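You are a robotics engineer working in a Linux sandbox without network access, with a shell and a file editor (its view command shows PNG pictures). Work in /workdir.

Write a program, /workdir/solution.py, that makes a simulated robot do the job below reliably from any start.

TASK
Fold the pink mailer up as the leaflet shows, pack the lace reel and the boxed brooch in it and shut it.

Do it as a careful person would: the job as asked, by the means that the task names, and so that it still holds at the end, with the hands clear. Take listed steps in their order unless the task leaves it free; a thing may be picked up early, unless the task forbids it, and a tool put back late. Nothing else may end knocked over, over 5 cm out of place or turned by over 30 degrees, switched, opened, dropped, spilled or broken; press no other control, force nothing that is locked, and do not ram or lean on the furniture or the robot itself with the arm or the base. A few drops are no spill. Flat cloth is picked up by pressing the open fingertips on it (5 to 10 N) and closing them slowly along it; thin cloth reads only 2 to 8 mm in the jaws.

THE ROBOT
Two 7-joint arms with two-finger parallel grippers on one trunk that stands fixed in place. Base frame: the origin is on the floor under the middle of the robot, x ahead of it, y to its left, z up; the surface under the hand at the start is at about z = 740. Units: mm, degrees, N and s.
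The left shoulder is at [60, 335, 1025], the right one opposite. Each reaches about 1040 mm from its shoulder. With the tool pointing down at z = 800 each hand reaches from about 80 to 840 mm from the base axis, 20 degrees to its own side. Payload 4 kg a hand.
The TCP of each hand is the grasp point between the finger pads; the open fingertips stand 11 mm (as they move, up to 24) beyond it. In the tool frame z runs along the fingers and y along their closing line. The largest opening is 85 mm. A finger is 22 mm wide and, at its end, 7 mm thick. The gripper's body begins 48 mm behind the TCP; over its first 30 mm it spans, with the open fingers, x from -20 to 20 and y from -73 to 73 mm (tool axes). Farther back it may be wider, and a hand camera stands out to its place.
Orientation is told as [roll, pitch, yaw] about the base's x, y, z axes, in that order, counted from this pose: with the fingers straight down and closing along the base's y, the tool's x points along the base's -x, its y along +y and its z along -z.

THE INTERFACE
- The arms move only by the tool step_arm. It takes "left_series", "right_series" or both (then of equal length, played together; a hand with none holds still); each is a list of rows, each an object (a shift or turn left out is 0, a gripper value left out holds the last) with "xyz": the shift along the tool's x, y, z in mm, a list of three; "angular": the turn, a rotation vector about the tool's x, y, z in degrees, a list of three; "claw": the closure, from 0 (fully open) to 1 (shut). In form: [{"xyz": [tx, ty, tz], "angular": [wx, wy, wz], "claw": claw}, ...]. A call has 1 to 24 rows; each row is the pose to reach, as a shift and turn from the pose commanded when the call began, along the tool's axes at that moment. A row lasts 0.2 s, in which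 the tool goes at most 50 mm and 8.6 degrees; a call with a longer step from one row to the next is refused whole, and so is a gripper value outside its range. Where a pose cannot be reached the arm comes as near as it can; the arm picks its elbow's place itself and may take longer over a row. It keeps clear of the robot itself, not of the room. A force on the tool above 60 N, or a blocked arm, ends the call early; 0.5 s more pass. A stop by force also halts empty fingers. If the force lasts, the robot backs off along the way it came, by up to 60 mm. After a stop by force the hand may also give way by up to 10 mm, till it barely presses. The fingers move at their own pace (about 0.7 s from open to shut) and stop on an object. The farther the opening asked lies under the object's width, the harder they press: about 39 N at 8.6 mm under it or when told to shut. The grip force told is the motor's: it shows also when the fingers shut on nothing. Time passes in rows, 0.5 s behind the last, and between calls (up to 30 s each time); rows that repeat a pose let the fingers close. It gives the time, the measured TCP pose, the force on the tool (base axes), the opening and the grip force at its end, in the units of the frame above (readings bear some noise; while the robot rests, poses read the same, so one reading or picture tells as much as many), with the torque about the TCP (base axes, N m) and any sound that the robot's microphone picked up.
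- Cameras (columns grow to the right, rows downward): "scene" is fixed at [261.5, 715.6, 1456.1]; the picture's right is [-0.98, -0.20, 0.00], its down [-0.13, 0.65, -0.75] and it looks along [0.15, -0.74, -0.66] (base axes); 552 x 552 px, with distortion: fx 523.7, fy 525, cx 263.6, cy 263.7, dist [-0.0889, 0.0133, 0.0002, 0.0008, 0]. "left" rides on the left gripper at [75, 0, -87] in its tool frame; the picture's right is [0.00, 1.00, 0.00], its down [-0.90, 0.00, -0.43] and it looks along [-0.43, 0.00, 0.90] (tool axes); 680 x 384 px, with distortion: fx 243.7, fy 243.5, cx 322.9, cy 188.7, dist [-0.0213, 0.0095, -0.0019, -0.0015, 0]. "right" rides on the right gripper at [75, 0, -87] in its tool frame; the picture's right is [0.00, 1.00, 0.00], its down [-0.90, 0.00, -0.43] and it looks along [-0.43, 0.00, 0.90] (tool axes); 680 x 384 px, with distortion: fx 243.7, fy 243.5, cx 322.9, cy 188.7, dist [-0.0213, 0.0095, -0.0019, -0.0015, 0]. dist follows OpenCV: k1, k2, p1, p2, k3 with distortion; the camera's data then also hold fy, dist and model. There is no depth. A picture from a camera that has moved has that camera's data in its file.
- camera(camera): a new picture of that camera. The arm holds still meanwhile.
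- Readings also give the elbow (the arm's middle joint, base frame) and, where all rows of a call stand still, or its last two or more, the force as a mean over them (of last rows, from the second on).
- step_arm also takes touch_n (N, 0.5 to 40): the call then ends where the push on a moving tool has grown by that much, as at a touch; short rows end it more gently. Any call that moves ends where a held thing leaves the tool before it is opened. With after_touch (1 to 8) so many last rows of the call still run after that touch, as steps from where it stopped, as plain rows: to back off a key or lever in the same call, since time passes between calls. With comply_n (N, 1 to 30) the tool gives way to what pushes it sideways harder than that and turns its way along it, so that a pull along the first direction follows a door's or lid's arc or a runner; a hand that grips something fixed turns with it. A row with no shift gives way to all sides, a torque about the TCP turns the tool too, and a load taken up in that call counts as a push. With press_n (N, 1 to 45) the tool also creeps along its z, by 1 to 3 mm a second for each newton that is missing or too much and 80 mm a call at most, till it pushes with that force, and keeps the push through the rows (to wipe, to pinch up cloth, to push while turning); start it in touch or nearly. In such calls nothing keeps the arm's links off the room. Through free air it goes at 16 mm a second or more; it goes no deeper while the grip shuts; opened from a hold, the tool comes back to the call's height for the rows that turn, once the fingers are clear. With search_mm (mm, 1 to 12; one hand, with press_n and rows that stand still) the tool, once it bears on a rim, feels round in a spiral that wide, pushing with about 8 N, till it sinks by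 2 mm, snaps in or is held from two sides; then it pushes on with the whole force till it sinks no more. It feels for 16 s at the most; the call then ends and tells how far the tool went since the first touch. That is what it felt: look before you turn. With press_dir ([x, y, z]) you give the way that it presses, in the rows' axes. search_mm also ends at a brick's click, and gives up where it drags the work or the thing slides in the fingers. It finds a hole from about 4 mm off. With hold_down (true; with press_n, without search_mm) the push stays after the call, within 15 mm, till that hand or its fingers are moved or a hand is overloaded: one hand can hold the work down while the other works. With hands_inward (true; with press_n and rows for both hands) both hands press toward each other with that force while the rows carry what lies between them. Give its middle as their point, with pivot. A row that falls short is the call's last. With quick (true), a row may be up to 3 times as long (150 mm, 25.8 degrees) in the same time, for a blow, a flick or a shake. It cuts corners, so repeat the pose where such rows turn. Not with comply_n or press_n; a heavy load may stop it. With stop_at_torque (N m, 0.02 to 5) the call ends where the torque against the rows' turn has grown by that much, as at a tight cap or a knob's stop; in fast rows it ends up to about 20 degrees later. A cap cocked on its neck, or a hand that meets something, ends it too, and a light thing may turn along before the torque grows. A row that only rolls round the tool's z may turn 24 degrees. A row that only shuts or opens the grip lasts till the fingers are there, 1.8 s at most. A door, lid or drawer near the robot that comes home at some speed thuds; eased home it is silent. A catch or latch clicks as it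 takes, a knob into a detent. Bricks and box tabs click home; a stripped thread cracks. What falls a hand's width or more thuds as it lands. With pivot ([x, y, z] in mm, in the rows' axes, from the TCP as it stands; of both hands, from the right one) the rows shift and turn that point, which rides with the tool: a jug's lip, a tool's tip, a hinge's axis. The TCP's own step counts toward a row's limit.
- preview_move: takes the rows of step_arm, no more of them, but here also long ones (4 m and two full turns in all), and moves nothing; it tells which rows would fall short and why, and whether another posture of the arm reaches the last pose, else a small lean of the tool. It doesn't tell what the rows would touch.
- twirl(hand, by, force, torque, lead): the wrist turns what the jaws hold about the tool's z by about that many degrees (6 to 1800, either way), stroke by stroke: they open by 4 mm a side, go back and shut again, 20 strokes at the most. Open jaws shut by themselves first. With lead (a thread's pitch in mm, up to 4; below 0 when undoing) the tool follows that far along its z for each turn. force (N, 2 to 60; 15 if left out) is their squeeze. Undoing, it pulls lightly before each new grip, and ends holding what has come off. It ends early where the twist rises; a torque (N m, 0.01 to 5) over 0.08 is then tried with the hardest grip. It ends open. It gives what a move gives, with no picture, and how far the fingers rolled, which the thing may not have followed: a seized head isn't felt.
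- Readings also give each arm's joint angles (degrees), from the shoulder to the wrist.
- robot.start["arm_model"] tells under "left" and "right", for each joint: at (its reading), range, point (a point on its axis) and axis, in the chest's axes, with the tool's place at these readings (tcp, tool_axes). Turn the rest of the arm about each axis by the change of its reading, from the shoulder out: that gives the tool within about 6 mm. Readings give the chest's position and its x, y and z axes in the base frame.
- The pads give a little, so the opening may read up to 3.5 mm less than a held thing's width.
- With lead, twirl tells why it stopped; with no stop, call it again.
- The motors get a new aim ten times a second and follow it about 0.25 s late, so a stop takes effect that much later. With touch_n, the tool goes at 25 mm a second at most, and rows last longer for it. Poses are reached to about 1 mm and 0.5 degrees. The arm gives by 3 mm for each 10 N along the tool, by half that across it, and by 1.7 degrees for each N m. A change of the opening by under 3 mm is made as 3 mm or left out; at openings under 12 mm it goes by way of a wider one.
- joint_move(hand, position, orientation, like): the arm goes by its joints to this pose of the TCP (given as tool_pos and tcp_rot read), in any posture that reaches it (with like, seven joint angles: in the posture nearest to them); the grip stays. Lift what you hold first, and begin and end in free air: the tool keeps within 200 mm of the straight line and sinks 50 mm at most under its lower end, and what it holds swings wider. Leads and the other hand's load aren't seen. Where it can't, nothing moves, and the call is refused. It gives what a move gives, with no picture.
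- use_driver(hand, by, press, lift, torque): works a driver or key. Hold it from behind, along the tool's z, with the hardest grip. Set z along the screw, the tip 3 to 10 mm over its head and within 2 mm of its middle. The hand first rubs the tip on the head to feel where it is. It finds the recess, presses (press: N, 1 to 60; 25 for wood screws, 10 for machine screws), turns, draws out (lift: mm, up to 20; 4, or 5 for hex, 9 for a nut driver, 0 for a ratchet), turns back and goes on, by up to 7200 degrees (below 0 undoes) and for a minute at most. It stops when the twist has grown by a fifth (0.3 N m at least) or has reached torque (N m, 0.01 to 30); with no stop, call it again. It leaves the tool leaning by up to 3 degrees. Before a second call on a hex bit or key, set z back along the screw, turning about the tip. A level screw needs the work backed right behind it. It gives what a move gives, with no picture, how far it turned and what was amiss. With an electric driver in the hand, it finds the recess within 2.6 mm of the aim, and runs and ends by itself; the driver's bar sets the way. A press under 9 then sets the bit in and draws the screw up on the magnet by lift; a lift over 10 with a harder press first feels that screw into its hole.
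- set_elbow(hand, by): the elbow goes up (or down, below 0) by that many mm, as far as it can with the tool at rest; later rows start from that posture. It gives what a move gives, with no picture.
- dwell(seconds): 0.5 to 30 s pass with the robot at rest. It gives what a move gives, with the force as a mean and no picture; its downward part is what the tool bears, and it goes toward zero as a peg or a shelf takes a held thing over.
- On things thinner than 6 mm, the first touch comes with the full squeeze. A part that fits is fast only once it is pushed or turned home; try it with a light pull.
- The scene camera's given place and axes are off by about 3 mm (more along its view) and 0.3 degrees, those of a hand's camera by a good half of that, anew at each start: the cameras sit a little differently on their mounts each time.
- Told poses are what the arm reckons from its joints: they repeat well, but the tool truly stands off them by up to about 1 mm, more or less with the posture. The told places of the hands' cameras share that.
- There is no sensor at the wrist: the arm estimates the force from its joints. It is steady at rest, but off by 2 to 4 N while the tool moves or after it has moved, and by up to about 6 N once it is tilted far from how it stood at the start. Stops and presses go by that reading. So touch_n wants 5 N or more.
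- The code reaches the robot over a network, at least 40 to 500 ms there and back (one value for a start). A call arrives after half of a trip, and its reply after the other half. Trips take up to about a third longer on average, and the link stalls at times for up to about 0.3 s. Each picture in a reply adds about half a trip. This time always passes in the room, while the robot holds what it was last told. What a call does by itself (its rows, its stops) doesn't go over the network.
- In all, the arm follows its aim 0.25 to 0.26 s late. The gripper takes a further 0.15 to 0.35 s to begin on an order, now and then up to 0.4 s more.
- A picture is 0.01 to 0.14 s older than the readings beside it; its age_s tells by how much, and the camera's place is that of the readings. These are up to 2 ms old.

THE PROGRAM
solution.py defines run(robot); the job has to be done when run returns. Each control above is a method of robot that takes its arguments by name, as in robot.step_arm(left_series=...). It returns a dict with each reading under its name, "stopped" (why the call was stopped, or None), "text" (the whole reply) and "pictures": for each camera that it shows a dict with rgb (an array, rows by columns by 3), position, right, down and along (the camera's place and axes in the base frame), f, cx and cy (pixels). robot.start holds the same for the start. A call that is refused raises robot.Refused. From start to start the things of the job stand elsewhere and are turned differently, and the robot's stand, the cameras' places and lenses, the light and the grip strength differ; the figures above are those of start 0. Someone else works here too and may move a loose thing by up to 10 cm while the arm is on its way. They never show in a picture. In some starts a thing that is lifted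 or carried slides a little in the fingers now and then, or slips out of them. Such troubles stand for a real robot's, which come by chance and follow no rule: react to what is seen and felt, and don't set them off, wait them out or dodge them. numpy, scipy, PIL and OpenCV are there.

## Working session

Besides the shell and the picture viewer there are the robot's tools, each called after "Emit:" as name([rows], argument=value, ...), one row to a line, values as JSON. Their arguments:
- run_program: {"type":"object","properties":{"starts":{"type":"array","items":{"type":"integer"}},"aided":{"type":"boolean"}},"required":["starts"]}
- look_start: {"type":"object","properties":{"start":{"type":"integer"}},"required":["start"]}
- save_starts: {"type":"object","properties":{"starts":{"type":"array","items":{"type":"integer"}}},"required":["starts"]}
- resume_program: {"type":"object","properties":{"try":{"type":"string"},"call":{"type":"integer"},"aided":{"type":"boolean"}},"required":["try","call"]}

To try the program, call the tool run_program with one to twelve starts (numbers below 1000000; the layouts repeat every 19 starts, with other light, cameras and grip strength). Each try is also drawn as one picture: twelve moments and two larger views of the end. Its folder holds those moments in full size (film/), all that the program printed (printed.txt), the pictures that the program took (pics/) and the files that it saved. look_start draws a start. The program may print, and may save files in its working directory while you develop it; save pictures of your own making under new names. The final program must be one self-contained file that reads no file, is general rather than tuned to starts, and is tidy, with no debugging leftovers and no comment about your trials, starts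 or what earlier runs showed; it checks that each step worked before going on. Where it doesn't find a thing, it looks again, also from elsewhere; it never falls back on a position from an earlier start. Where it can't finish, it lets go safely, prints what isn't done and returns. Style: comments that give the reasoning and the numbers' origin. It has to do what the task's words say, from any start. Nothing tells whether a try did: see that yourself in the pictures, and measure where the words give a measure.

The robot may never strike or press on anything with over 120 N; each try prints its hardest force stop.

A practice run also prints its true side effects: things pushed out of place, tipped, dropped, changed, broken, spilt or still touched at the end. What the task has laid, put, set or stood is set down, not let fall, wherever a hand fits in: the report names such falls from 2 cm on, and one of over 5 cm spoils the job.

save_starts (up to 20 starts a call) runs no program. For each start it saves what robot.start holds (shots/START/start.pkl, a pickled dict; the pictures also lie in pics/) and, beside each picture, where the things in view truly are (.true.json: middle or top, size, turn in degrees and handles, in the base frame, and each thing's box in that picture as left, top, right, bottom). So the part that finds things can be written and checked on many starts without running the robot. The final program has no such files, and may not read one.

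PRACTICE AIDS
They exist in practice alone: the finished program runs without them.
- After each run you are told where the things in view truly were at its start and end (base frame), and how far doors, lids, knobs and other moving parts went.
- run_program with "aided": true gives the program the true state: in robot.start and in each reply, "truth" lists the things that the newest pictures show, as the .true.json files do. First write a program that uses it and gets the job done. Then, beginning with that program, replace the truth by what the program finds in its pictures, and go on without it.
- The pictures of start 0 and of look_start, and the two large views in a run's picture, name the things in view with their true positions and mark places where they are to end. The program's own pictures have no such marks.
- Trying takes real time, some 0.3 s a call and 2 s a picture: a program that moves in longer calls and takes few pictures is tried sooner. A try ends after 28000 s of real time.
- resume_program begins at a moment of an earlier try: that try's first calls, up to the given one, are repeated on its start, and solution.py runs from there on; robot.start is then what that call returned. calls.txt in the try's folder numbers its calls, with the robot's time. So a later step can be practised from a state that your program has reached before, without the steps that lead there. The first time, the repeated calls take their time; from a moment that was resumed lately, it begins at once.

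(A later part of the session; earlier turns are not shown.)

Emit:
run_program(starts=[70,78,80,64,63,65,67,71,72,73], aided=false)

```text
start 70: the program ran to its end; ended at 362 s after 188 calls; force stops 0; side effects: none; picture: runs/084_start70/film.png
truly, at the start (base frame, mm): pink mailer middle [443.0, 12.0, 741.0], turned -125.0 degrees; lace reel middle [470.0, 228.0, 749.0], turned -154.0 degrees; pink mailer inside top [446.0, 10.0, 743.0], turned -125.0 degrees; boxed brooch middle [508.0, -358.0, 749.0], turned 35.0 degrees; pink mailer left inner wall middle [549.0, 162.0, 741.0], turned to -0.0 degrees (shut 90.0, open 0.0); pink mailer left wall top middle [530.0, 135.0, 741.0], turned to -0.0 degrees (shut 90.0, open 0.0); pink mailer left outer wall middle [509.0, 106.0, 741.0], turned to -0.0 degrees (shut 90.0, open 0.0); pink mailer left front ear middle [436.0, 143.0, 741.0], turned to -0.0 degrees (shut 90.0, open 0.0); pink mailer left back ear middle [569.0, 49.0, 741.0], turned to 0.0 degrees (shut 90.0, open 0.0); pink mailer front wall middle [375.0, 60.0, 741.0], turned to 0.0 degrees (shut 90.0, open 0.0); pink mailer right lid wing middle [522.0, -160.0, 741.0], turned to 0.0 degrees (shut 90.0, open 0.0); pink mailer back wall middle [511.0, -36.0, 741.0], turned to -0.0 degrees (shut 90.0, open 0.0); pink mailer left lid wing middle [632.0, -5.0, 741.0], turned to 0.0 degrees (shut 90.0, open 0.0); pink mailer right back ear middle [450.0, -119.0, 741.0], turned to 0.0 degrees (shut 90.0, open 0.0); pink mailer lid middle [577.0, -83.0, 741.0], turned to -0.0 degrees (shut 90.0, open 0.0); pink mailer tuck flap middle [640.0, -128.0, 741.0], turned to -0.0 degrees (shut 90.0, open 0.0)
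truly, at the end (base frame, mm): pink mailer left wall top middle [459.0, 16.0, 804.0], turned to 94.4 degrees (shut 90.0, open 0.0); pink mailer right wall top middle [454.0, -144.0, 804.0], turned to 94.3 degrees (shut 90.0, open 0.0); pink mailer left outer wall middle [459.0, 20.0, 773.0], turned to 89.6 degrees (shut 90.0, open 0.0); pink mailer right outer wall middle [454.0, -147.0, 773.0], turned to 89.6 degrees (shut 90.0, open 0.0); pink mailer right lid wing middle [456.0, -134.0, 779.0], turned to 94.7 degrees (shut 90.0, open 0.0); pink mailer right inner wall middle [454.0, -140.0, 773.0], turned to 85.1 degrees (shut 90.0, open 0.0); pink mailer left lid wing middle [460.0, 3.0, 780.0], turned to 103.3 degrees (shut 90.0, open 0.0); pink mailer lid middle [457.0, -64.0, 802.0], turned to 91.5 degrees (shut 90.0, open 0.0); pink mailer front wall middle [405.0, -62.0, 773.0], turned to 89.2 degrees (shut 90.0, open 0.0); pink mailer back wall middle [507.0, -65.0, 773.0], turned to 91.2 degrees (shut 90.0, open 0.0)
truly, parts that move: pink mailer left inner wall turns from 90 (shut) to 0 (open) degrees: -0 at the start, -0 to 108.3 on the way, 85 at the end; pink mailer left wall top turns from 90 (shut) to 0 (open) degrees: -0 at the start, -0 to 99.4 on the way, 94.4 at the end; pink mailer left outer wall turns from 90 (shut) to 0 (open) degrees: -0 at the start, -0 to 90.4 on the way, 89.6 at the end; pink mailer left front ear turns from 90 (shut) to 0 (open) degrees: -0 at the start, -38.8 to 167.1 on the way, 89.4 at the end; pink mailer left back ear turns from 90 (shut) to 0 (open) degrees: 0 at the start, -0.5 to 161.8 on the way, 89.5 at the end; pink mailer front wall turns from 90 (shut) to 0 (open) degrees: 0 at the start, 0 to 142.6 on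 the way, 89.2 at the end; pink mailer right lid wing turns from 90 (shut) to 0 (open) degrees: 0 at the start, -0.1 to 170.2 on the way, 94.7 at the end; pink mailer back wall turns from 90 (shut) to 0 (open) degrees: -0 at the start, -0 to 91.2 on the way, 91.2 at the end
The mailer is folded, packed and shut.

start 78: the program ran to its end; ended at 423 s after 205 calls; force stops 0; side effects: none; picture: runs/084_start78/film.png
truly, at the start (base frame, mm): pink mailer middle [392.0, 72.0, 741.0], turned -138.0 degrees; lace reel middle [313.0, 259.0, 749.0], turned 170.0 degrees; pink mailer inside top [395.0, 69.0, 743.0], turned -138.0 degrees; boxed brooch middle [352.0, -366.0, 749.0], turned -66.0 degrees; pink mailer tuck flap middle [556.0, -106.0, 741.0], turned to -0.0 degrees (shut 90.0, open 0.0); pink mailer right lid wing middle [433.0, -113.0, 741.0], turned to 0.0 degrees (shut 90.0, open 0.0); pink mailer lid middle [503.0, -49.0, 741.0], turned to -0.0 degrees (shut 90.0, open 0.0); pink mailer right back ear middle [372.0, -57.0, 741.0], turned to 0.0 degrees (shut 90.0, open 0.0); pink mailer back wall middle [449.0, 11.0, 741.0], turned to -0.0 degrees (shut 90.0, open 0.0); pink mailer left lid wing middle [573.0, 15.0, 741.0], turned to 0.0 degrees (shut 90.0, open 0.0); mailer leaflet middle [737.0, -5.0, 873.0], turned -94.0 degrees; pink mailer left front ear middle [413.0, 202.0, 741.0], turned to -0.0 degrees (shut 90.0, open 0.0); pink mailer left outer wall middle [477.0, 150.0, 741.0], turned to -0.0 degrees (shut 90.0, open 0.0); pink mailer left wall top middle [503.0, 174.0, 741.0], turned to -0.0 degrees (shut 90.0, open 0.0); pink mailer front wall middle [337.0, 133.0, 741.0], turned to 0.0 degrees (shut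 90.0, open 0.0); pink mailer left inner wall middle [528.0, 196.0, 741.0], turned to -0.0 degrees (shut 90.0, open 0.0)
truly, at the end (base frame, mm): pink mailer right wall top middle [430.0, -131.0, 804.0], turned to 94.1 degrees (shut 90.0, open 0.0); pink mailer left wall top middle [432.0, 30.0, 804.0], turned to 94.2 degrees (shut 90.0, open 0.0); pink mailer right outer wall middle [430.0, -134.0, 773.0], turned to 89.6 degrees (shut 90.0, open 0.0); pink mailer left outer wall middle [432.0, 33.0, 773.0], turned to 89.6 degrees (shut 90.0, open 0.0); pink mailer right lid wing middle [432.0, -122.0, 779.0], turned to 92.2 degrees (shut 90.0, open 0.0); pink mailer right inner wall middle [430.0, -127.0, 773.0], turned to 85.2 degrees (shut 90.0, open 0.0); pink mailer left lid wing middle [434.0, 16.0, 780.0], turned to 103.3 degrees (shut 90.0, open 0.0); pink mailer lid middle [431.0, -50.0, 802.0], turned to 91.5 degrees (shut 90.0, open 0.0); pink mailer front wall middle [379.0, -50.0, 773.0], turned to 89.2 degrees (shut 90.0, open 0.0); pink mailer tuck flap middle [382.0, -50.0, 772.0], turned to 88.1 degrees (shut 90.0, open 0.0); pink mailer back wall middle [482.0, -51.0, 773.0], turned to 91.2 degrees (shut 90.0, open 0.0); mailer leaflet middle [737.0, -5.0, 873.0], turned -94.0 degrees
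truly, parts that move: pink mailer tuck flap turns from 90 (shut) to 0 (open) degrees: -0 at the start, -0 to 112.2 on the way, 88.1 at the end; pink mailer right lid wing turns from 90 (shut) to 0 (open) degrees: 0 at the start, -0.3 to 165.7 on the way, 92.2 at the end; pink mailer lid turns from 90 (shut) to 0 (open) degrees: -0 at the start, -0 to 91.5 on the way, 91.5 at the end; pink mailer right back ear turns from 90 (shut) to 0 (open) degrees: 0 at the start, -0.1 to 162.9 on the way, 89.5 at the end; pink mailer back wall turns from 90 (shut) to 0 (open) degrees: -0 at the start, -0.1 to 91.2 on the way, 91.2 at the end; pink mailer left lid wing turns from 90 (shut) to 0 (open) degrees: 0 at the start, 0 to 172 on the way, 103.3 at the end; pink mailer left front ear turns from 90 (shut) to 0 (open) degrees: -0 at the start, -40 to 161.2 on the way, 89.4 at the end; pink mailer left outer wall turns from 90 (shut) to 0 (open) degrees: -0 at the start, -0 to 90.4 on the way, 89.6 at the end
The mailer is folded, packed and shut.

start 80: the program ran to its end; ended at 411 s after 189 calls; force stops 0; side effects: none; picture: runs/084_start80/film.png
truly, at the start (base frame, mm): pink mailer middle [507.0, -117.0, 741.0], turned -54.0 degrees; lace reel middle [497.0, 168.0, 749.0], turned -171.0 degrees; pink mailer inside top [511.0, -114.0, 743.0], turned -54.0 degrees; boxed brooch middle [546.0, -477.0, 749.0], turned 76.0 degrees; pink mailer right front ear middle [502.0, -247.0, 741.0], turned to -0.0 degrees (shut 90.0, open 0.0); pink mailer left lid wing middle [584.0, 57.0, 741.0], turned to 0.0 degrees (shut 90.0, open 0.0); pink mailer left back ear middle [513.0, 14.0, 741.0], turned to 0.0 degrees (shut 90.0, open 0.0);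 pink mailer right inner wall middle [615.0, -265.0, 741.0], turned to -0.0 degrees (shut 90.0, open 0.0); pink mailer right wall top middle [595.0, -238.0, 741.0], turned to -0.0 degrees (shut 90.0, open 0.0); pink mailer right outer wall middle [575.0, -210.0, 741.0], turned to -0.0 degrees (shut 90.0, open 0.0); pink mailer lid middle [640.0, -20.0, 741.0], turned to -0.0 degrees (shut 90.0, open 0.0); pink mailer back wall middle [575.0, -68.0, 741.0], turned to -0.0 degrees (shut 90.0, open 0.0); pink mailer left outer wall middle [440.0, -23.0, 741.0], turned to -0.0 degrees (shut 90.0, open 0.0); pink mailer front wall middle [440.0, -165.0, 741.0], turned to 0.0 degrees (shut 90.0, open 0.0); pink mailer left wall top middle [419.0, 5.0, 741.0], turned to -0.0 degrees (shut 90.0, open 0.0); pink mailer left inner wall middle [399.0, 32.0, 741.0], turned to -0.0 degrees (shut 90.0, open 0.0)
truly, at the end (base frame, mm): pink mailer left wall top middle [503.0, -31.0, 804.0], turned to 94.7 degrees (shut 90.0, open 0.0); pink mailer right wall top middle [498.0, -191.0, 804.0], turned to 94.2 degrees (shut 90.0, open 0.0); pink mailer left outer wall middle [503.0, -28.0, 773.0], turned to 89.6 degrees (shut 90.0, open 0.0); pink mailer right outer wall middle [498.0, -195.0, 773.0], turned to 89.6 degrees (shut 90.0, open 0.0); pink mailer right lid wing middle [500.0, -182.0, 779.0], turned to 93.4 degrees (shut 90.0, open 0.0); pink mailer right inner wall middle [498.0, -187.0, 773.0], turned to 85.2 degrees (shut 90.0, open 0.0); pink mailer left lid wing middle [504.0, -44.0, 780.0], turned to 103.3 degrees (shut 90.0, open 0.0); pink mailer lid middle [501.0, -111.0, 802.0], turned to 91.5 degrees (shut 90.0, open 0.0); pink mailer front wall middle [449.0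, -109.0, 773.0], turned to 89.2 degrees (shut 90.0, open 0.0); pink mailer tuck flap middle [452.0, -110.0, 772.0], turned to 88.1 degrees (shut 90.0, open 0.0); pink mailer back wall middle [551.0, -113.0, 773.0], turned to 91.2 degrees (shut 90.0, open 0.0)
truly, parts that move: pink mailer right front ear turns from 90 (shut) to 0 (open) degrees: -0 at the start, -38.1 to 157.2 on the way, 89.4 at the end; pink mailer left lid wing turns from 90 (shut) to 0 (open) degrees: 0 at the start, 0 to 172 on the way, 103.3 at the end; pink mailer left back ear turns from 90 (shut) to 0 (open) degrees: 0 at the start, -1.4 to 163.6 on the way, 89.5 at the end; pink mailer right inner wall turns from 90 (shut) to 0 (open) degrees: -0 at the start, -0 to 109.7 on the way, 85.2 at the end; pink mailer right wall top turns from 90 (shut) to 0 (open) degrees: -0 at the start, -0 to 99.2 on the way, 94.2 at the end; pink mailer right outer wall turns from 90 (shut) to 0 (open) degrees: -0 at the start, -0 to 90.4 on the way, 89.6 at the end; pink mailer lid turns from 90 (shut) to 0 (open) degrees: -0 at the start, -0 to 91.5 on the way, 91.5 at the end; pink mailer back wall turns from 90 (shut) to 0 (open) degrees: -0 at the start, -0 to 91.2 on the way, 91.2 at the end
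The mailer is folded, packed and shut.

start 64: the program ran to its end; ended at 394 s after 210 calls; force stops 0; side effects: none; picture: runs/084_start64/film.png
truly, at the start (base frame, mm): pink mailer middle [546.0, -148.0, 741.0], turned 36.0 degrees; lace reel middle [450.0, 214.0, 749.0], turned 71.0 degrees; pink mailer inside top [544.0, -145.0, 743.0], turned 36.0 degrees; boxed brooch middle [515.0, -442.0, 749.0], turned 169.0 degrees; pink mailer tuck flap middle [402.0, 47.0, 741.0], turned to -0.0 degrees (shut 90.0, open 0.0); pink mailer right lid wing middle [525.0, 41.0, 741.0], turned to 0.0 degrees (shut 90.0, open 0.0); pink mailer lid middle [448.0, -15.0, 741.0], turned to -0.0 degrees (shut 90.0, open 0.0); pink mailer left front ear middle [512.0, -274.0, 741.0], turned to -0.0 degrees (shut 90.0, open 0.0); pink mailer left inner wall middle [398.0, -257.0, 741.0], turned to -0.0 degrees (shut 90.0, open 0.0); pink mailer left wall top middle [425.0, -237.0, 741.0], turned to -0.0 degrees (shut 90.0, open 0.0); pink mailer left outer wall middle [454.0, -216.0, 741.0], turned to -0.0 degrees (shut 90.0, open 0.0); pink mailer right back ear middle [580.0, -21.0, 741.0], turned to 0.0 degrees (shut 90.0, open 0.0); pink mailer back wall middle [497.0, -81.0, 741.0], turned to -0.0 degrees (shut 90.0, open 0.0); pink mailer left lid wing middle [372.0, -72.0, 741.0], turned to 0.0 degrees (shut 90.0, open 0.0); pink mailer left back ear middle [415.0, -143.0, 741.0], turned to 0.0 degrees (shut 90.0, open 0.0); pink mailer front wall middle [595.0, -214.0, 741.0], turned to 0.0 degrees (shut 90.0, open 0.0)
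truly, at the end (base frame, mm): pink mailer left wall top middle [452.0, -29.0, 805.0], turned to 89.6 degrees (shut 90.0, open 0.0); pink mailer right wall top middle [450.0, -189.0, 804.0], turned to 94.3 degrees (shut 90.0, open 0.0); pink mailer left outer wall middle [452.0, -26.0, 773.0], turned to 89.6 degrees (shut 90.0, open 0.0); pink mailer right outer wall middle [450.0, -193.0, 773.0], turned to 89.6 degrees (shut 90.0, open 0.0); pink mailer left inner wall middle [452.0, -33.0, 774.0], turned to 89.7 degrees (shut 90.0, open 0.0); pink mailer right lid wing middle [451.0, -180.0, 779.0], turned to 92.1 degrees (shut 90.0, open 0.0); pink mailer left lid wing middle [453.0, -42.0, 780.0], turned to 103.3 degrees (shut 90.0, open 0.0); pink mailer right inner wall middle [450.0, -185.0, 773.0], turned to 85.0 degrees (shut 90.0, open 0.0); pink mailer lid middle [451.0, -109.0, 802.0], turned to 91.5 degrees (shut 90.0, open 0.0); pink mailer front wall middle [399.0, -108.0, 773.0], turned to 89.2 degrees (shut 90.0, open 0.0); pink mailer tuck flap middle [402.0, -108.0, 772.0], turned to 88.1 degrees (shut 90.0, open 0.0); pink mailer back wall middle [502.0, -110.0, 773.0], turned to 91.2 degrees (shut 90.0, open 0.0)
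truly, parts that move: pink mailer tuck flap turns from 90 (shut) to 0 (open) degrees: -0 at the start, -0 to 112.6 on the way, 88.1 at the end; pink mailer right lid wing turns from 90 (shut) to 0 (open) degrees: 0 at the start, -0.1 to 166.4 on the way, 92.1 at the end; pink mailer lid turns from 90 (shut) to 0 (open) degrees: -0 at the start, -0 to 91.5 on the way, 91.5 at the end; pink mailer left front ear turns from 90 (shut) to 0 (open) degrees: -0 at the start, -36.6 to 164.6 on the way, 89.4 at the end; pink mailer left inner wall turns from 90 (shut) to 0 (open) degrees: -0 at the start, -0 to 110.2 on the way, 89.7 at the end; pink mailer left wall top turns from 90 (shut) to 0 (open) degrees: -0 at the start, -0 to 99.4 on the way, 89.6 at the end; pink mailer left outer wall turns from 90 (shut) to 0 (open) degrees: -0 at the start, -0 to 90.3 on the way, 89.6 at the end; pink mailer right back ear turns from 90 (shut) to 0 (open) degrees: 0 at the start, 0 to 159.7 on the way, 89.5 at the end
The mailer is folded, packed and shut.

start 63: the program ran to its end; ended at 355 s after 183 calls; force stops 0; side effects: none; picture: runs/084_start63/film.png
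truly, at the start (base frame, mm): pink mailer middle [518.0, -63.0, 741.0], turned -108.0 degrees; lace reel middle [492.0, 275.0, 749.0], turned 93.0 degrees; pink mailer inside top [522.0, -64.0, 743.0], turned -108.0 degrees; boxed brooch middle [463.0, -378.0, 749.0], turned -89.0 degrees; pink mailer right inner wall middle [462.0, -238.0, 741.0], turned to -0.0 degrees (shut 90.0, open 0.0); pink mailer right wall top middle [472.0, -206.0, 741.0], turned to -0.0 degrees (shut 90.0, open 0.0); pink mailer right back ear middle [564.0, -186.0, 741.0], turned to 0.0 degrees (shut 90.0, open 0.0); pink mailer right outer wall middle [483.0, -173.0, 741.0], turned to -0.0 degrees (shut 90.0, open 0.0); pink mailer right lid wing middle [645.0, -204.0, 741.0], turned to 0.0 degrees (shut 90.0, open 0.0); pink mailer left front ear middle [473.0, 59.0, 741.0], turned to -0.0 degrees (shut 90.0, open 0.0); pink mailer right front ear middle [409.0, -136.0, 741.0], turned to -0.0 degrees (shut 90.0, open 0.0); pink mailer left wall top middle [565.0, 79.0, 741.0], turned to -0.0 degrees (shut 90.0, open 0.0); pink mailer left outer wall middle [554.0, 46.0, 741.0], turned to -0.0 degrees (shut 90.0, open 0.0); pink mailer left inner wall middle [575.0, 112.0, 741.0], turned to -0.0 degrees (shut 90.0, open 0.0); pink mailer back wall middle [598.0, -89.0, 741.0], turned to -0.0 degrees (shut 90.0, open 0.0); pink mailer front wall middle [440.0, -38.0, 741.0], turned to 0.0 degrees (shut 90.0, open 0.0)
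truly, at the end (base frame, mm): pink mailer left wall top middle [450.0, 27.0, 804.0], turned to 93.8 degrees (shut 90.0, open 0.0); pink mailer right wall top middle [445.0, -133.0, 804.0], turned to 94.2 degrees (shut 90.0, open 0.0); pink mailer left outer wall middle [450.0, 31.0, 773.0], turned to 89.6 degrees (shut 90.0, open 0.0); pink mailer right outer wall middle [445.0, -136.0, 773.0], turned to 89.6 degrees (shut 90.0, open 0.0); pink mailer right lid wing middle [447.0, -124.0, 779.0], turned to 91.5 degrees (shut 90.0, open 0.0); pink mailer right inner wall middle [445.0, -129.0, 773.0], turned to 85.1 degrees (shut 90.0, open 0.0); pink mailer left lid wing middle [451.0, 14.0, 780.0], turned to 103.3 degrees (shut 90.0, open 0.0); pink mailer lid middle [448.0, -53.0, 802.0], turned to 91.5 degrees (shut 90.0, open 0.0); pink mailer front wall middle [396.0, -51.0, 773.0], turned to 89.2 degrees (shut 90.0, open 0.0); pink mailer tuck flap middle [399.0, -51.0, 772.0], turned to 88.1 degrees (shut 90.0, open 0.0); pink mailer back wall middle [499.0, -54.0, 773.0], turned to 91.2 degrees (shut 90.0, open 0.0)
truly, parts that move: pink mailer right inner wall turns from 90 (shut) to 0 (open) degrees: -0 at the start, -0 to 108.5 on the way, 85.1 at the end; pink mailer right wall top turns from 90 (shut) to 0 (open) degrees: -0 at the start, -0 to 99.3 on the way, 94.2 at the end; pink mailer right back ear turns from 90 (shut) to 0 (open) degrees: 0 at the start, 0 to 161.5 on the way, 89.5 at the end; pink mailer right outer wall turns from 90 (shut) to 0 (open) degrees: -0 at the start, -0 to 90.4 on the way, 89.6 at the end; pink mailer right lid wing turns from 90 (shut) to 0 (open) degrees: 0 at the start, -0.4 to 164.7 on the way, 91.5 at the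 end; pink mailer left front ear turns from 90 (shut) to 0 (open) degrees: -0 at the start, -38.6 to 163.5 on the way, 89.4 at the end; pink mailer right front ear turns from 90 (shut) to 0 (open) degrees: -0 at the start, -38.6 to 158.1 on the way, 89.4 at the end; pink mailer left wall top turns from 90 (shut) to 0 (open) degrees: -0 at the start, -0 to 99.4 on the way, 93.8 at the end
The mailer is folded, packed and shut.

start 65: the program ran to its end; ended at 394 s after 186 calls; force stops 0; side effects: none; picture: runs/084_start65/film.png
truly, at the start (base frame, mm): pink mailer middle [473.0, -64.0, 741.0], turned -147.0 degrees; lace reel middle [383.0, 232.0, 749.0], turned -86.0 degrees; pink mailer inside top [475.0, -68.0, 743.0], turned -147.0 degrees; boxed brooch middle [447.0, -429.0, 749.0], turned -137.0 degrees; pink mailer right lid wing middle [482.0, -254.0, 741.0], turned to 0.0 degrees (shut 90.0, open 0.0); pink mailer tuck flap middle [604.0, -268.0, 741.0], turned to -0.0 degrees (shut 90.0, open 0.0); pink mailer left front ear middle [515.0, 60.0, 741.0], turned to -0.0 degrees (shut 90.0, open 0.0); pink mailer lid middle [562.0, -203.0, 741.0], turned to -0.0 degrees (shut 90.0, open 0.0); pink mailer right back ear middle [431.0, -188.0, 741.0], turned to 0.0 degrees (shut 90.0, open 0.0); pink mailer left wall top middle [599.0, 17.0, 741.0], turned to -0.0 degrees (shut 90.0, open 0.0); pink mailer left inner wall middle [628.0, 35.0, 741.0], turned to -0.0 degrees (shut 90.0, open 0.0); pink mailer left outer wall middle [570.0, -2.0, 741.0], turned to -0.0 degrees (shut 90.0, open 0.0); pink mailer front wall middle [429.0, 5.0, 741.0], turned to 0.0 degrees (shut 90.0, open 0.0); pink mailer back wall middle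 [518.0, -134.0, 741.0], turned to -0.0 degrees (shut 90.0, open 0.0); pink mailer left lid wing middle [642.0, -151.0, 741.0], turned to 0.0 degrees (shut 90.0, open 0.0); pink mailer right outer wall middle [377.0, -127.0, 741.0], turned to -0.0 degrees (shut 90.0, open 0.0)
truly, at the end (base frame, mm): pink mailer left wall top middle [432.0, -14.0, 804.0], turned to 94.6 degrees (shut 90.0, open 0.0); pink mailer right wall top middle [424.0, -174.0, 804.0], turned to 94.3 degrees (shut 90.0, open 0.0); pink mailer left outer wall middle [432.0, -10.0, 773.0], turned to 89.6 degrees (shut 90.0, open 0.0); pink mailer right outer wall middle [424.0, -177.0, 773.0], turned to 89.6 degrees (shut 90.0, open 0.0); pink mailer right lid wing middle [426.0, -164.0, 779.0], turned to 93.3 degrees (shut 90.0, open 0.0); pink mailer left lid wing middle [433.0, -27.0, 780.0], turned to 103.3 degrees (shut 90.0, open 0.0); pink mailer right inner wall middle [424.0, -170.0, 773.0], turned to 85.0 degrees (shut 90.0, open 0.0); pink mailer lid middle [428.0, -94.0, 802.0], turned to 91.5 degrees (shut 90.0, open 0.0); pink mailer front wall middle [376.0, -91.0, 773.0], turned to 89.2 degrees (shut 90.0, open 0.0); pink mailer tuck flap middle [379.0, -91.0, 772.0], turned to 88.1 degrees (shut 90.0, open 0.0); pink mailer back wall middle [479.0, -96.0, 773.0], turned to 91.2 degrees (shut 90.0, open 0.0)
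truly, parts that move: pink mailer right lid wing turns from 90 (shut) to 0 (open) degrees: 0 at the start, -0.9 to 167 on the way, 93.3 at the end; pink mailer tuck flap turns from 90 (shut) to 0 (open) degrees: -0 at the start, -0 to 111.9 on the way, 88.1 at the end; pink mailer left front ear turns from 90 (shut) to 0 (open) degrees: -0 at the start, -39.5 to 162 on the way, 89.4 at the end; pink mailer lid turns from 90 (shut) to 0 (open) degrees: -0 at the start, -0 to 91.5 on the way, 91.5 at the end; pink mailer right back ear turns from 90 (shut) to 0 (open) degrees: 0 at the start, 0 to 162.9 on the way, 89.5 at the end; pink mailer left wall top turns from 90 (shut) to 0 (open) degrees: -0 at the start, -0.2 to 99.3 on the way, 94.6 at the end; pink mailer left inner wall turns from 90 (shut) to 0 (open) degrees: -0 at the start, -0 to 105.4 on the way, 84.8 at the end; pink mailer left outer wall turns from 90 (shut) to 0 (open) degrees: -0 at the start, -0 to 90.4 on the way, 89.6 at the end
The mailer is folded, packed and shut.

start 67: the program ran to its end; ended at 414 s after 184 calls; force stops 0; side effects: none; picture: runs/084_start67/film.png
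truly, at the start (base frame, mm): pink mailer middle [441.0, -13.0, 741.0], turned -85.0 degrees; lace reel middle [442.0, 272.0, 749.0], turned -13.0 degrees; pink mailer inside top [445.0, -13.0, 743.0], turned -85.0 degrees; boxed brooch middle [518.0, -357.0, 749.0], turned 141.0 degrees; pink mailer right inner wall middle [457.0, -196.0, 741.0], turned to -0.0 degrees (shut 90.0, open 0.0); pink mailer right wall top middle [454.0, -162.0, 741.0], turned to -0.0 degrees (shut 90.0, open 0.0); pink mailer right outer wall middle [451.0, -128.0, 741.0], turned to -0.0 degrees (shut 90.0, open 0.0); pink mailer right back ear middle [532.0, -108.0, 741.0], turned to 0.0 degrees (shut 90.0, open 0.0); pink mailer right lid wing middle [613.0, -93.0, 741.0], turned to 0.0 degrees (shut 90.0, open 0.0); pink mailer left wall top middle [428.0, 136.0, 741.0], turned to -0.0 degrees (shut 90.0, open 0.0); pink mailer left inner wall middle [426.0, 170.0, 741.0], turned to -0.0 degrees (shut 90.0, open 0.0); pink mailer left outer wall middle [431.0, 102.0, 741.0], turned to -0.0 degrees (shut 90.0, open 0.0); pink mailer right front ear middle [369.0, -122.0, 741.0], turned to -0.0 degrees (shut 90.0, open 0.0); pink mailer left back ear middle [514.0, 96.0, 741.0], turned to 0.0 degrees (shut 90.0, open 0.0); pink mailer left front ear middle [351.0, 82.0, 741.0], turned to -0.0 degrees (shut 90.0, open 0.0); pink mailer left lid wing middle [597.0, 96.0, 741.0], turned to 0.0 degrees (shut 90.0, open 0.0)
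truly, at the end (base frame, mm): pink mailer left wall top middle [458.0, 51.0, 804.0], turned to 94.9 degrees (shut 90.0, open 0.0); pink mailer right wall top middle [453.0, -109.0, 804.0], turned to 94.3 degrees (shut 90.0, open 0.0); pink mailer left outer wall middle [458.0, 55.0, 773.0], turned to 89.6 degrees (shut 90.0, open 0.0); pink mailer right outer wall middle [453.0, -112.0, 773.0], turned to 89.6 degrees (shut 90.0, open 0.0); pink mailer left inner wall middle [457.0, 47.0, 773.0], turned to 84.5 degrees (shut 90.0, open 0.0); pink mailer left lid wing middle [459.0, 38.0, 780.0], turned to 103.3 degrees (shut 90.0, open 0.0); pink mailer right lid wing middle [455.0, -99.0, 779.0], turned to 94.1 degrees (shut 90.0, open 0.0); pink mailer right inner wall middle [453.0, -105.0, 773.0], turned to 85.0 degrees (shut 90.0, open 0.0); pink mailer lid middle [456.0, -29.0, 802.0], turned to 91.5 degrees (shut 90.0, open 0.0); pink mailer front wall middle [403.0, -27.0, 773.0], turned to 89.3 degrees (shut 90.0, open 0.0); pink mailer back wall middle [506.0, -30.0, 773.0], turned to 91.1 degrees (shut 90.0, open 0.0)
truly, parts that move: pink mailer right inner wall turns from 90 (shut) to 0 (open) degrees: -0 at the start, -0 to 109.3 on the way, 85 at the end; pink mailer right wall top turns from 90 (shut) to 0 (open) degrees: -0 at the start, -0 to 99.3 on the way, 94.3 at the end; pink mailer right outer wall turns from 90 (shut) to 0 (open) degrees: -0 at the start, -0 to 90.4 on the way, 89.6 at the end; pink mailer right back ear turns from 90 (shut) to 0 (open) degrees: 0 at the start, 0 to 162.7 on the way, 89.5 at the end; pink mailer right lid wing turns from 90 (shut) to 0 (open) degrees: 0 at the start, -0.3 to 167.6 on the way, 94.1 at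 the end; pink mailer left wall top turns from 90 (shut) to 0 (open) degrees: -0 at the start, -0 to 99.1 on the way, 94.9 at the end; pink mailer left inner wall turns from 90 (shut) to 0 (open) degrees: -0 at the start, -0 to 109 on the way, 84.5 at the end; pink mailer left outer wall turns from 90 (shut) to 0 (open) degrees: -0 at the start, -0 to 90.4 on the way, 89.6 at the end
The mailer is folded, packed and shut.

start 71: the program ran to its end; ended at 401 s after 189 calls; force stops 0; side effects: none; picture: runs/084_start71/film.png
truly, at the start (base frame, mm): pink mailer middle [547.0, -11.0, 741.0], turned -58.0 degrees; lace reel middle [544.0, 324.0, 749.0], turned 21.0 degrees; pink mailer inside top [550.0, -9.0, 743.0], turned -58.0 degrees; boxed brooch middle [564.0, -288.0, 749.0], turned 7.0 degrees; pink mailer left inner wall middle [451.0, 145.0, 741.0], turned to -0.0 degrees (shut 90.0, open 0.0); pink mailer left wall top middle [468.0, 116.0, 741.0], turned to -0.0 degrees (shut 90.0, open 0.0); pink mailer left back ear middle [563.0, 119.0, 741.0], turned to 0.0 degrees (shut 90.0, open 0.0); pink mailer left outer wall middle [487.0, 87.0, 741.0], turned to -0.0 degrees (shut 90.0, open 0.0); pink mailer left lid wing middle [637.0, 156.0, 741.0], turned to 0.0 degrees (shut 90.0, open 0.0); pink mailer right front ear middle [531.0, -142.0, 741.0], turned to -0.0 degrees (shut 90.0, open 0.0); pink mailer left front ear middle [424.0, 33.0, 741.0], turned to -0.0 degrees (shut 90.0, open 0.0); pink mailer back wall middle [618.0, 32.0, 741.0], turned to -0.0 degrees (shut 90.0, open 0.0); pink mailer lid middle [687.0, 75.0, 741.0], turned to -0.0 degrees (shut 90.0, open 0.0); pink mailer right wall top middle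 [625.0, -139.0, 741.0], turned to -0.0 degrees (shut 90.0, open 0.0); pink mailer right inner wall middle [643.0, -168.0, 741.0], turned to -0.0 degrees (shut 90.0, open 0.0); pink mailer right outer wall middle [607.0, -109.0, 741.0], turned to -0.0 degrees (shut 90.0, open 0.0)
truly, at the end (base frame, mm): pink mailer left wall top middle [496.0, 108.0, 804.0], turned to 94.7 degrees (shut 90.0, open 0.0); pink mailer right wall top middle [499.0, -52.0, 804.0], turned to 93.9 degrees (shut 90.0, open 0.0); pink mailer left outer wall middle [496.0, 112.0, 773.0], turned to 89.6 degrees (shut 90.0, open 0.0); pink mailer right outer wall middle [499.0, -55.0, 773.0], turned to 89.6 degrees (shut 90.0, open 0.0); pink mailer right lid wing middle [500.0, -43.0, 779.0], turned to 92.9 degrees (shut 90.0, open 0.0); pink mailer left inner wall middle [496.0, 105.0, 773.0], turned to 84.6 degrees (shut 90.0, open 0.0); pink mailer right inner wall middle [499.0, -48.0, 773.0], turned to 85.4 degrees (shut 90.0, open 0.0); pink mailer left lid wing middle [498.0, 95.0, 780.0], turned to 103.3 degrees (shut 90.0, open 0.0); pink mailer lid middle [498.0, 28.0, 802.0], turned to 91.5 degrees (shut 90.0, open 0.0); pink mailer front wall middle [446.0, 27.0, 773.0], turned to 89.2 degrees (shut 90.0, open 0.0); pink mailer tuck flap middle [449.0, 27.0, 772.0], turned to 88.1 degrees (shut 90.0, open 0.0); pink mailer back wall middle [548.0, 29.0, 773.0], turned to 91.2 degrees (shut 90.0, open 0.0)
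truly, parts that move: pink mailer left inner wall turns from 90 (shut) to 0 (open) degrees: -0 at the start, -0 to 110.8 on the way, 84.6 at the end; pink mailer left wall top turns from 90 (shut) to 0 (open) degrees: -0 at the start, -0 to 99.2 on the way, 94.7 at the end; pink mailer left back ear turns from 90 (shut) to 0 (open) degrees: 0 at the start, 0 to 162.9 on the way, 89.5 at the end; pink mailer left outer wall turns from 90 (shut) to 0 (open) degrees: -0 at the start, -0 to 90.3 on the way, 89.6 at the end; pink mailer left lid wing turns from 90 (shut) to 0 (open) degrees: 0 at the start, 0 to 172 on the way, 103.3 at the end; pink mailer right front ear turns from 90 (shut) to 0 (open) degrees: -0 at the start, -38.3 to 168.9 on the way, 89.4 at the end; pink mailer left front ear turns from 90 (shut) to 0 (open) degrees: -0 at the start, -38.3 to 158.4 on the way, 89.4 at the end; pink mailer back wall turns from 90 (shut) to 0 (open) degrees: -0 at the start, -0 to 91.2 on the way, 91.2 at the end
The mailer is folded, packed and shut.

start 72: the program ran to its end; ended at 358 s after 183 calls; force stops 0; side effects: none; picture: runs/084_start72/film.png
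truly, at the start (base frame, mm): pink mailer middle [471.0, -109.0, 741.0], turned -88.0 degrees; lace reel middle [469.0, 169.0, 749.0], turned -29.0 degrees; pink mailer inside top [475.0, -109.0, 743.0], turned -88.0 degrees; boxed brooch middle [509.0, -442.0, 749.0], turned -168.0 degrees; pink mailer right inner wall middle [478.0, -293.0, 741.0], turned to -0.0 degrees (shut 90.0, open 0.0); pink mailer left inner wall middle [465.0, 75.0, 741.0], turned to -0.0 degrees (shut 90.0, open 0.0); pink mailer right wall top middle [477.0, -259.0, 741.0], turned to -0.0 degrees (shut 90.0, open 0.0); pink mailer left wall top middle [466.0, 41.0, 741.0], turned to -0.0 degrees (shut 90.0, open 0.0); pink mailer left outer wall middle [467.0, 6.0, 741.0], turned to -0.0 degrees (shut 90.0, open 0.0); pink mailer right outer wall middle [475.0, -224.0, 741.0], turned to -0.0 degrees (shut 90.0, open 0.0); pink mailer left front ear middle [386.0, -9.0, 741.0], turned to -0.0 degrees (shut 90.0, open 0.0); pink mailer left back ear middle [549.0, -4.0, 741.0], turned to 0.0 degrees (shut 90.0, open 0.0); pink mailer right front ear middle [394.0, -214.0, 741.0], turned to -0.0 degrees (shut 90.0, open 0.0); pink mailer right back ear middle [557.0, -208.0, 741.0], turned to 0.0 degrees (shut 90.0, open 0.0); pink mailer left lid wing middle [632.0, -8.0, 741.0], turned to 0.0 degrees (shut 90.0, open 0.0); pink mailer right lid wing middle [639.0, -198.0, 741.0], turned to 0.0 degrees (shut 90.0, open 0.0)
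truly, at the end (base frame, mm): pink mailer left wall top middle [452.0, -33.0, 804.0], turned to 94.3 degrees (shut 90.0, open 0.0); pink mailer right wall top middle [451.0, -193.0, 804.0], turned to 94.4 degrees (shut 90.0, open 0.0); pink mailer left outer wall middle [452.0, -30.0, 773.0], turned to 89.6 degrees (shut 90.0, open 0.0); pink mailer right outer wall middle [451.0, -197.0, 773.0], turned to 89.6 degrees (shut 90.0, open 0.0); pink mailer right lid wing middle [452.0, -185.0, 779.0], turned to 90.7 degrees (shut 90.0, open 0.0); pink mailer left lid wing middle [453.0, -46.0, 780.0], turned to 103.3 degrees (shut 90.0, open 0.0); pink mailer right inner wall middle [451.0, -190.0, 773.0], turned to 84.9 degrees (shut 90.0, open 0.0); pink mailer lid middle [452.0, -113.0, 802.0], turned to 91.5 degrees (shut 90.0, open 0.0); pink mailer front wall middle [400.0, -113.0, 773.0], turned to 89.3 degrees (shut 90.0, open 0.0); pink mailer tuck flap middle [403.0, -113.0, 772.0], turned to 88.1 degrees (shut 90.0, open 0.0); pink mailer back wall middle [502.0, -114.0, 773.0], turned to 91.1 degrees (shut 90.0, open 0.0)
truly, parts that move: pink mailer right inner wall turns from 90 (shut) to 0 (open) degrees: -0 at the start, -0 to 108.9 on the way, 84.9 at the end; pink mailer left inner wall turns from 90 (shut) to 0 (open) degrees: -0 at the start, -0 to 110.1 on the way, 85 at the end; pink mailer right wall top turns from 90 (shut) to 0 (open) degrees: -0 at the start, -0 to 99 on the way, 94.4 at the end; pink mailer left wall top turns from 90 (shut) to 0 (open) degrees: -0 at the start, -0.1 to 99.4 on the way, 94.3 at the end; pink mailer left outer wall turns from 90 (shut) to 0 (open) degrees: -0 at the start, -0 to 90.4 on the way, 89.6 at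 the end; pink mailer right outer wall turns from 90 (shut) to 0 (open) degrees: -0 at the start, -0 to 90.4 on the way, 89.6 at the end; pink mailer left front ear turns from 90 (shut) to 0 (open) degrees: -0 at the start, -37.7 to 159.8 on the way, 89.4 at the end; pink mailer left back ear turns from 90 (shut) to 0 (open) degrees: 0 at the start, -0.4 to 162.9 on the way, 89.5 at the end
The mailer is folded, packed and shut.

start 73: the program ran to its end; ended at 360 s after 184 calls; force stops 0; side effects: none; picture: runs/084_start73/film.png
truly, at the start (base frame, mm): pink mailer middle [348.0, 75.0, 741.0], turned -99.0 degrees; lace reel middle [335.0, 386.0, 749.0], turned -137.0 degrees; pink mailer inside top [352.0, 75.0, 743.0], turned -99.0 degrees; boxed brooch middle [368.0, -290.0, 749.0], turned 22.0 degrees; pink mailer right lid wing middle [496.0, -43.0, 741.0], turned to 0.0 degrees (shut 90.0, open 0.0); pink mailer right back ear middle [413.0, -38.0, 741.0], turned to 0.0 degrees (shut 90.0, open 0.0); pink mailer right inner wall middle [321.0, -107.0, 741.0], turned to -0.0 degrees (shut 90.0, open 0.0); pink mailer tuck flap middle [587.0, 39.0, 741.0], turned to -0.0 degrees (shut 90.0, open 0.0); mailer leaflet middle [775.0, -19.0, 873.0], turned -96.0 degrees; pink mailer lid middle [511.0, 51.0, 741.0], turned to -0.0 degrees (shut 90.0, open 0.0); pink mailer right wall top middle [326.0, -73.0, 741.0], turned to -0.0 degrees (shut 90.0, open 0.0); pink mailer left inner wall middle [375.0, 257.0, 741.0], turned to -0.0 degrees (shut 90.0, open 0.0); pink mailer left back ear middle [444.0, 164.0, 741.0], turned to 0.0 degrees (shut 90.0, open 0.0); pink mailer left wall top middle [370.0, 223.0, 741.0], turned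 to -0.0 degrees (shut 90.0, open 0.0); pink mailer right outer wall middle [331.0, -39.0, 741.0], turned to -0.0 degrees (shut 90.0, open 0.0); pink mailer left lid wing middle [525.0, 145.0, 741.0], turned to 0.0 degrees (shut 90.0, open 0.0)
truly, at the end (base frame, mm): pink mailer right wall top middle [431.0, -45.0, 804.0], turned to 94.2 degrees (shut 90.0, open 0.0); pink mailer left wall top middle [430.0, 115.0, 804.0], turned to 94.1 degrees (shut 90.0, open 0.0); pink mailer right outer wall middle [431.0, -49.0, 773.0], turned to 89.6 degrees (shut 90.0, open 0.0); pink mailer left outer wall middle [430.0, 118.0, 773.0], turned to 89.6 degrees (shut 90.0, open 0.0); pink mailer right lid wing middle [432.0, -34.0, 779.0], turned to 96.5 degrees (shut 90.0, open 0.0); pink mailer right inner wall middle [431.0, -41.0, 773.0], turned to 85.2 degrees (shut 90.0, open 0.0); pink mailer left lid wing middle [432.0, 102.0, 780.0], turned to 103.3 degrees (shut 90.0, open 0.0); pink mailer lid middle [431.0, 35.0, 802.0], turned to 91.5 degrees (shut 90.0, open 0.0); pink mailer front wall middle [379.0, 35.0, 773.0], turned to 89.2 degrees (shut 90.0, open 0.0); pink mailer back wall middle [481.0, 35.0, 773.0], turned to 91.2 degrees (shut 90.0, open 0.0); mailer leaflet middle [775.0, -19.0, 873.0], turned -96.0 degrees
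truly, parts that move: pink mailer right lid wing turns from 90 (shut) to 0 (open) degrees: 0 at the start, 0 to 170.8 on the way, 96.5 at the end; pink mailer right back ear turns from 90 (shut) to 0 (open) degrees: 0 at the start, -0.1 to 161.2 on the way, 89.5 at the end; pink mailer right inner wall turns from 90 (shut) to 0 (open) degrees: -0 at the start, -0 to 108.4 on the way, 85.2 at the end; pink mailer tuck flap turns from 90 (shut) to 0 (open) degrees: -0 at the start, -0 to 112.9 on the way, 88.1 at the end; pink mailer lid turns from 90 (shut) to 0 (open) degrees: -0 at the start, -0 to 91.5 on the way, 91.5 at the end; pink mailer right wall top turns from 90 (shut) to 0 (open) degrees: -0 at the start, -0 to 99.3 on the way, 94.2 at the end; pink mailer left inner wall turns from 90 (shut) to 0 (open) degrees: -0 at the start, -0 to 108.7 on the way, 85.2 at the end; pink mailer left back ear turns from 90 (shut) to 0 (open) degrees: 0 at the start, 0 to 159.6 on the way, 89.5 at the end
The mailer is folded, packed and shut.
```

```bash
cd /workdir; ls runs/084_start70 runs/084_start70/film; ls runs/084_start70/pics | wc -l
```

```text
runs/084_start70:
calls.txt
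film
film.png
pics
printed.txt
solution.py

runs/084_start70/film:
00_0s.png
01_33s.png
02_56s.png
03_75s.png
04_106s.png
05_124s.png
06_161s.png
07_194s.png
08_233s.png
09_275s.png
10_324s.png
11_362s.png
84
```

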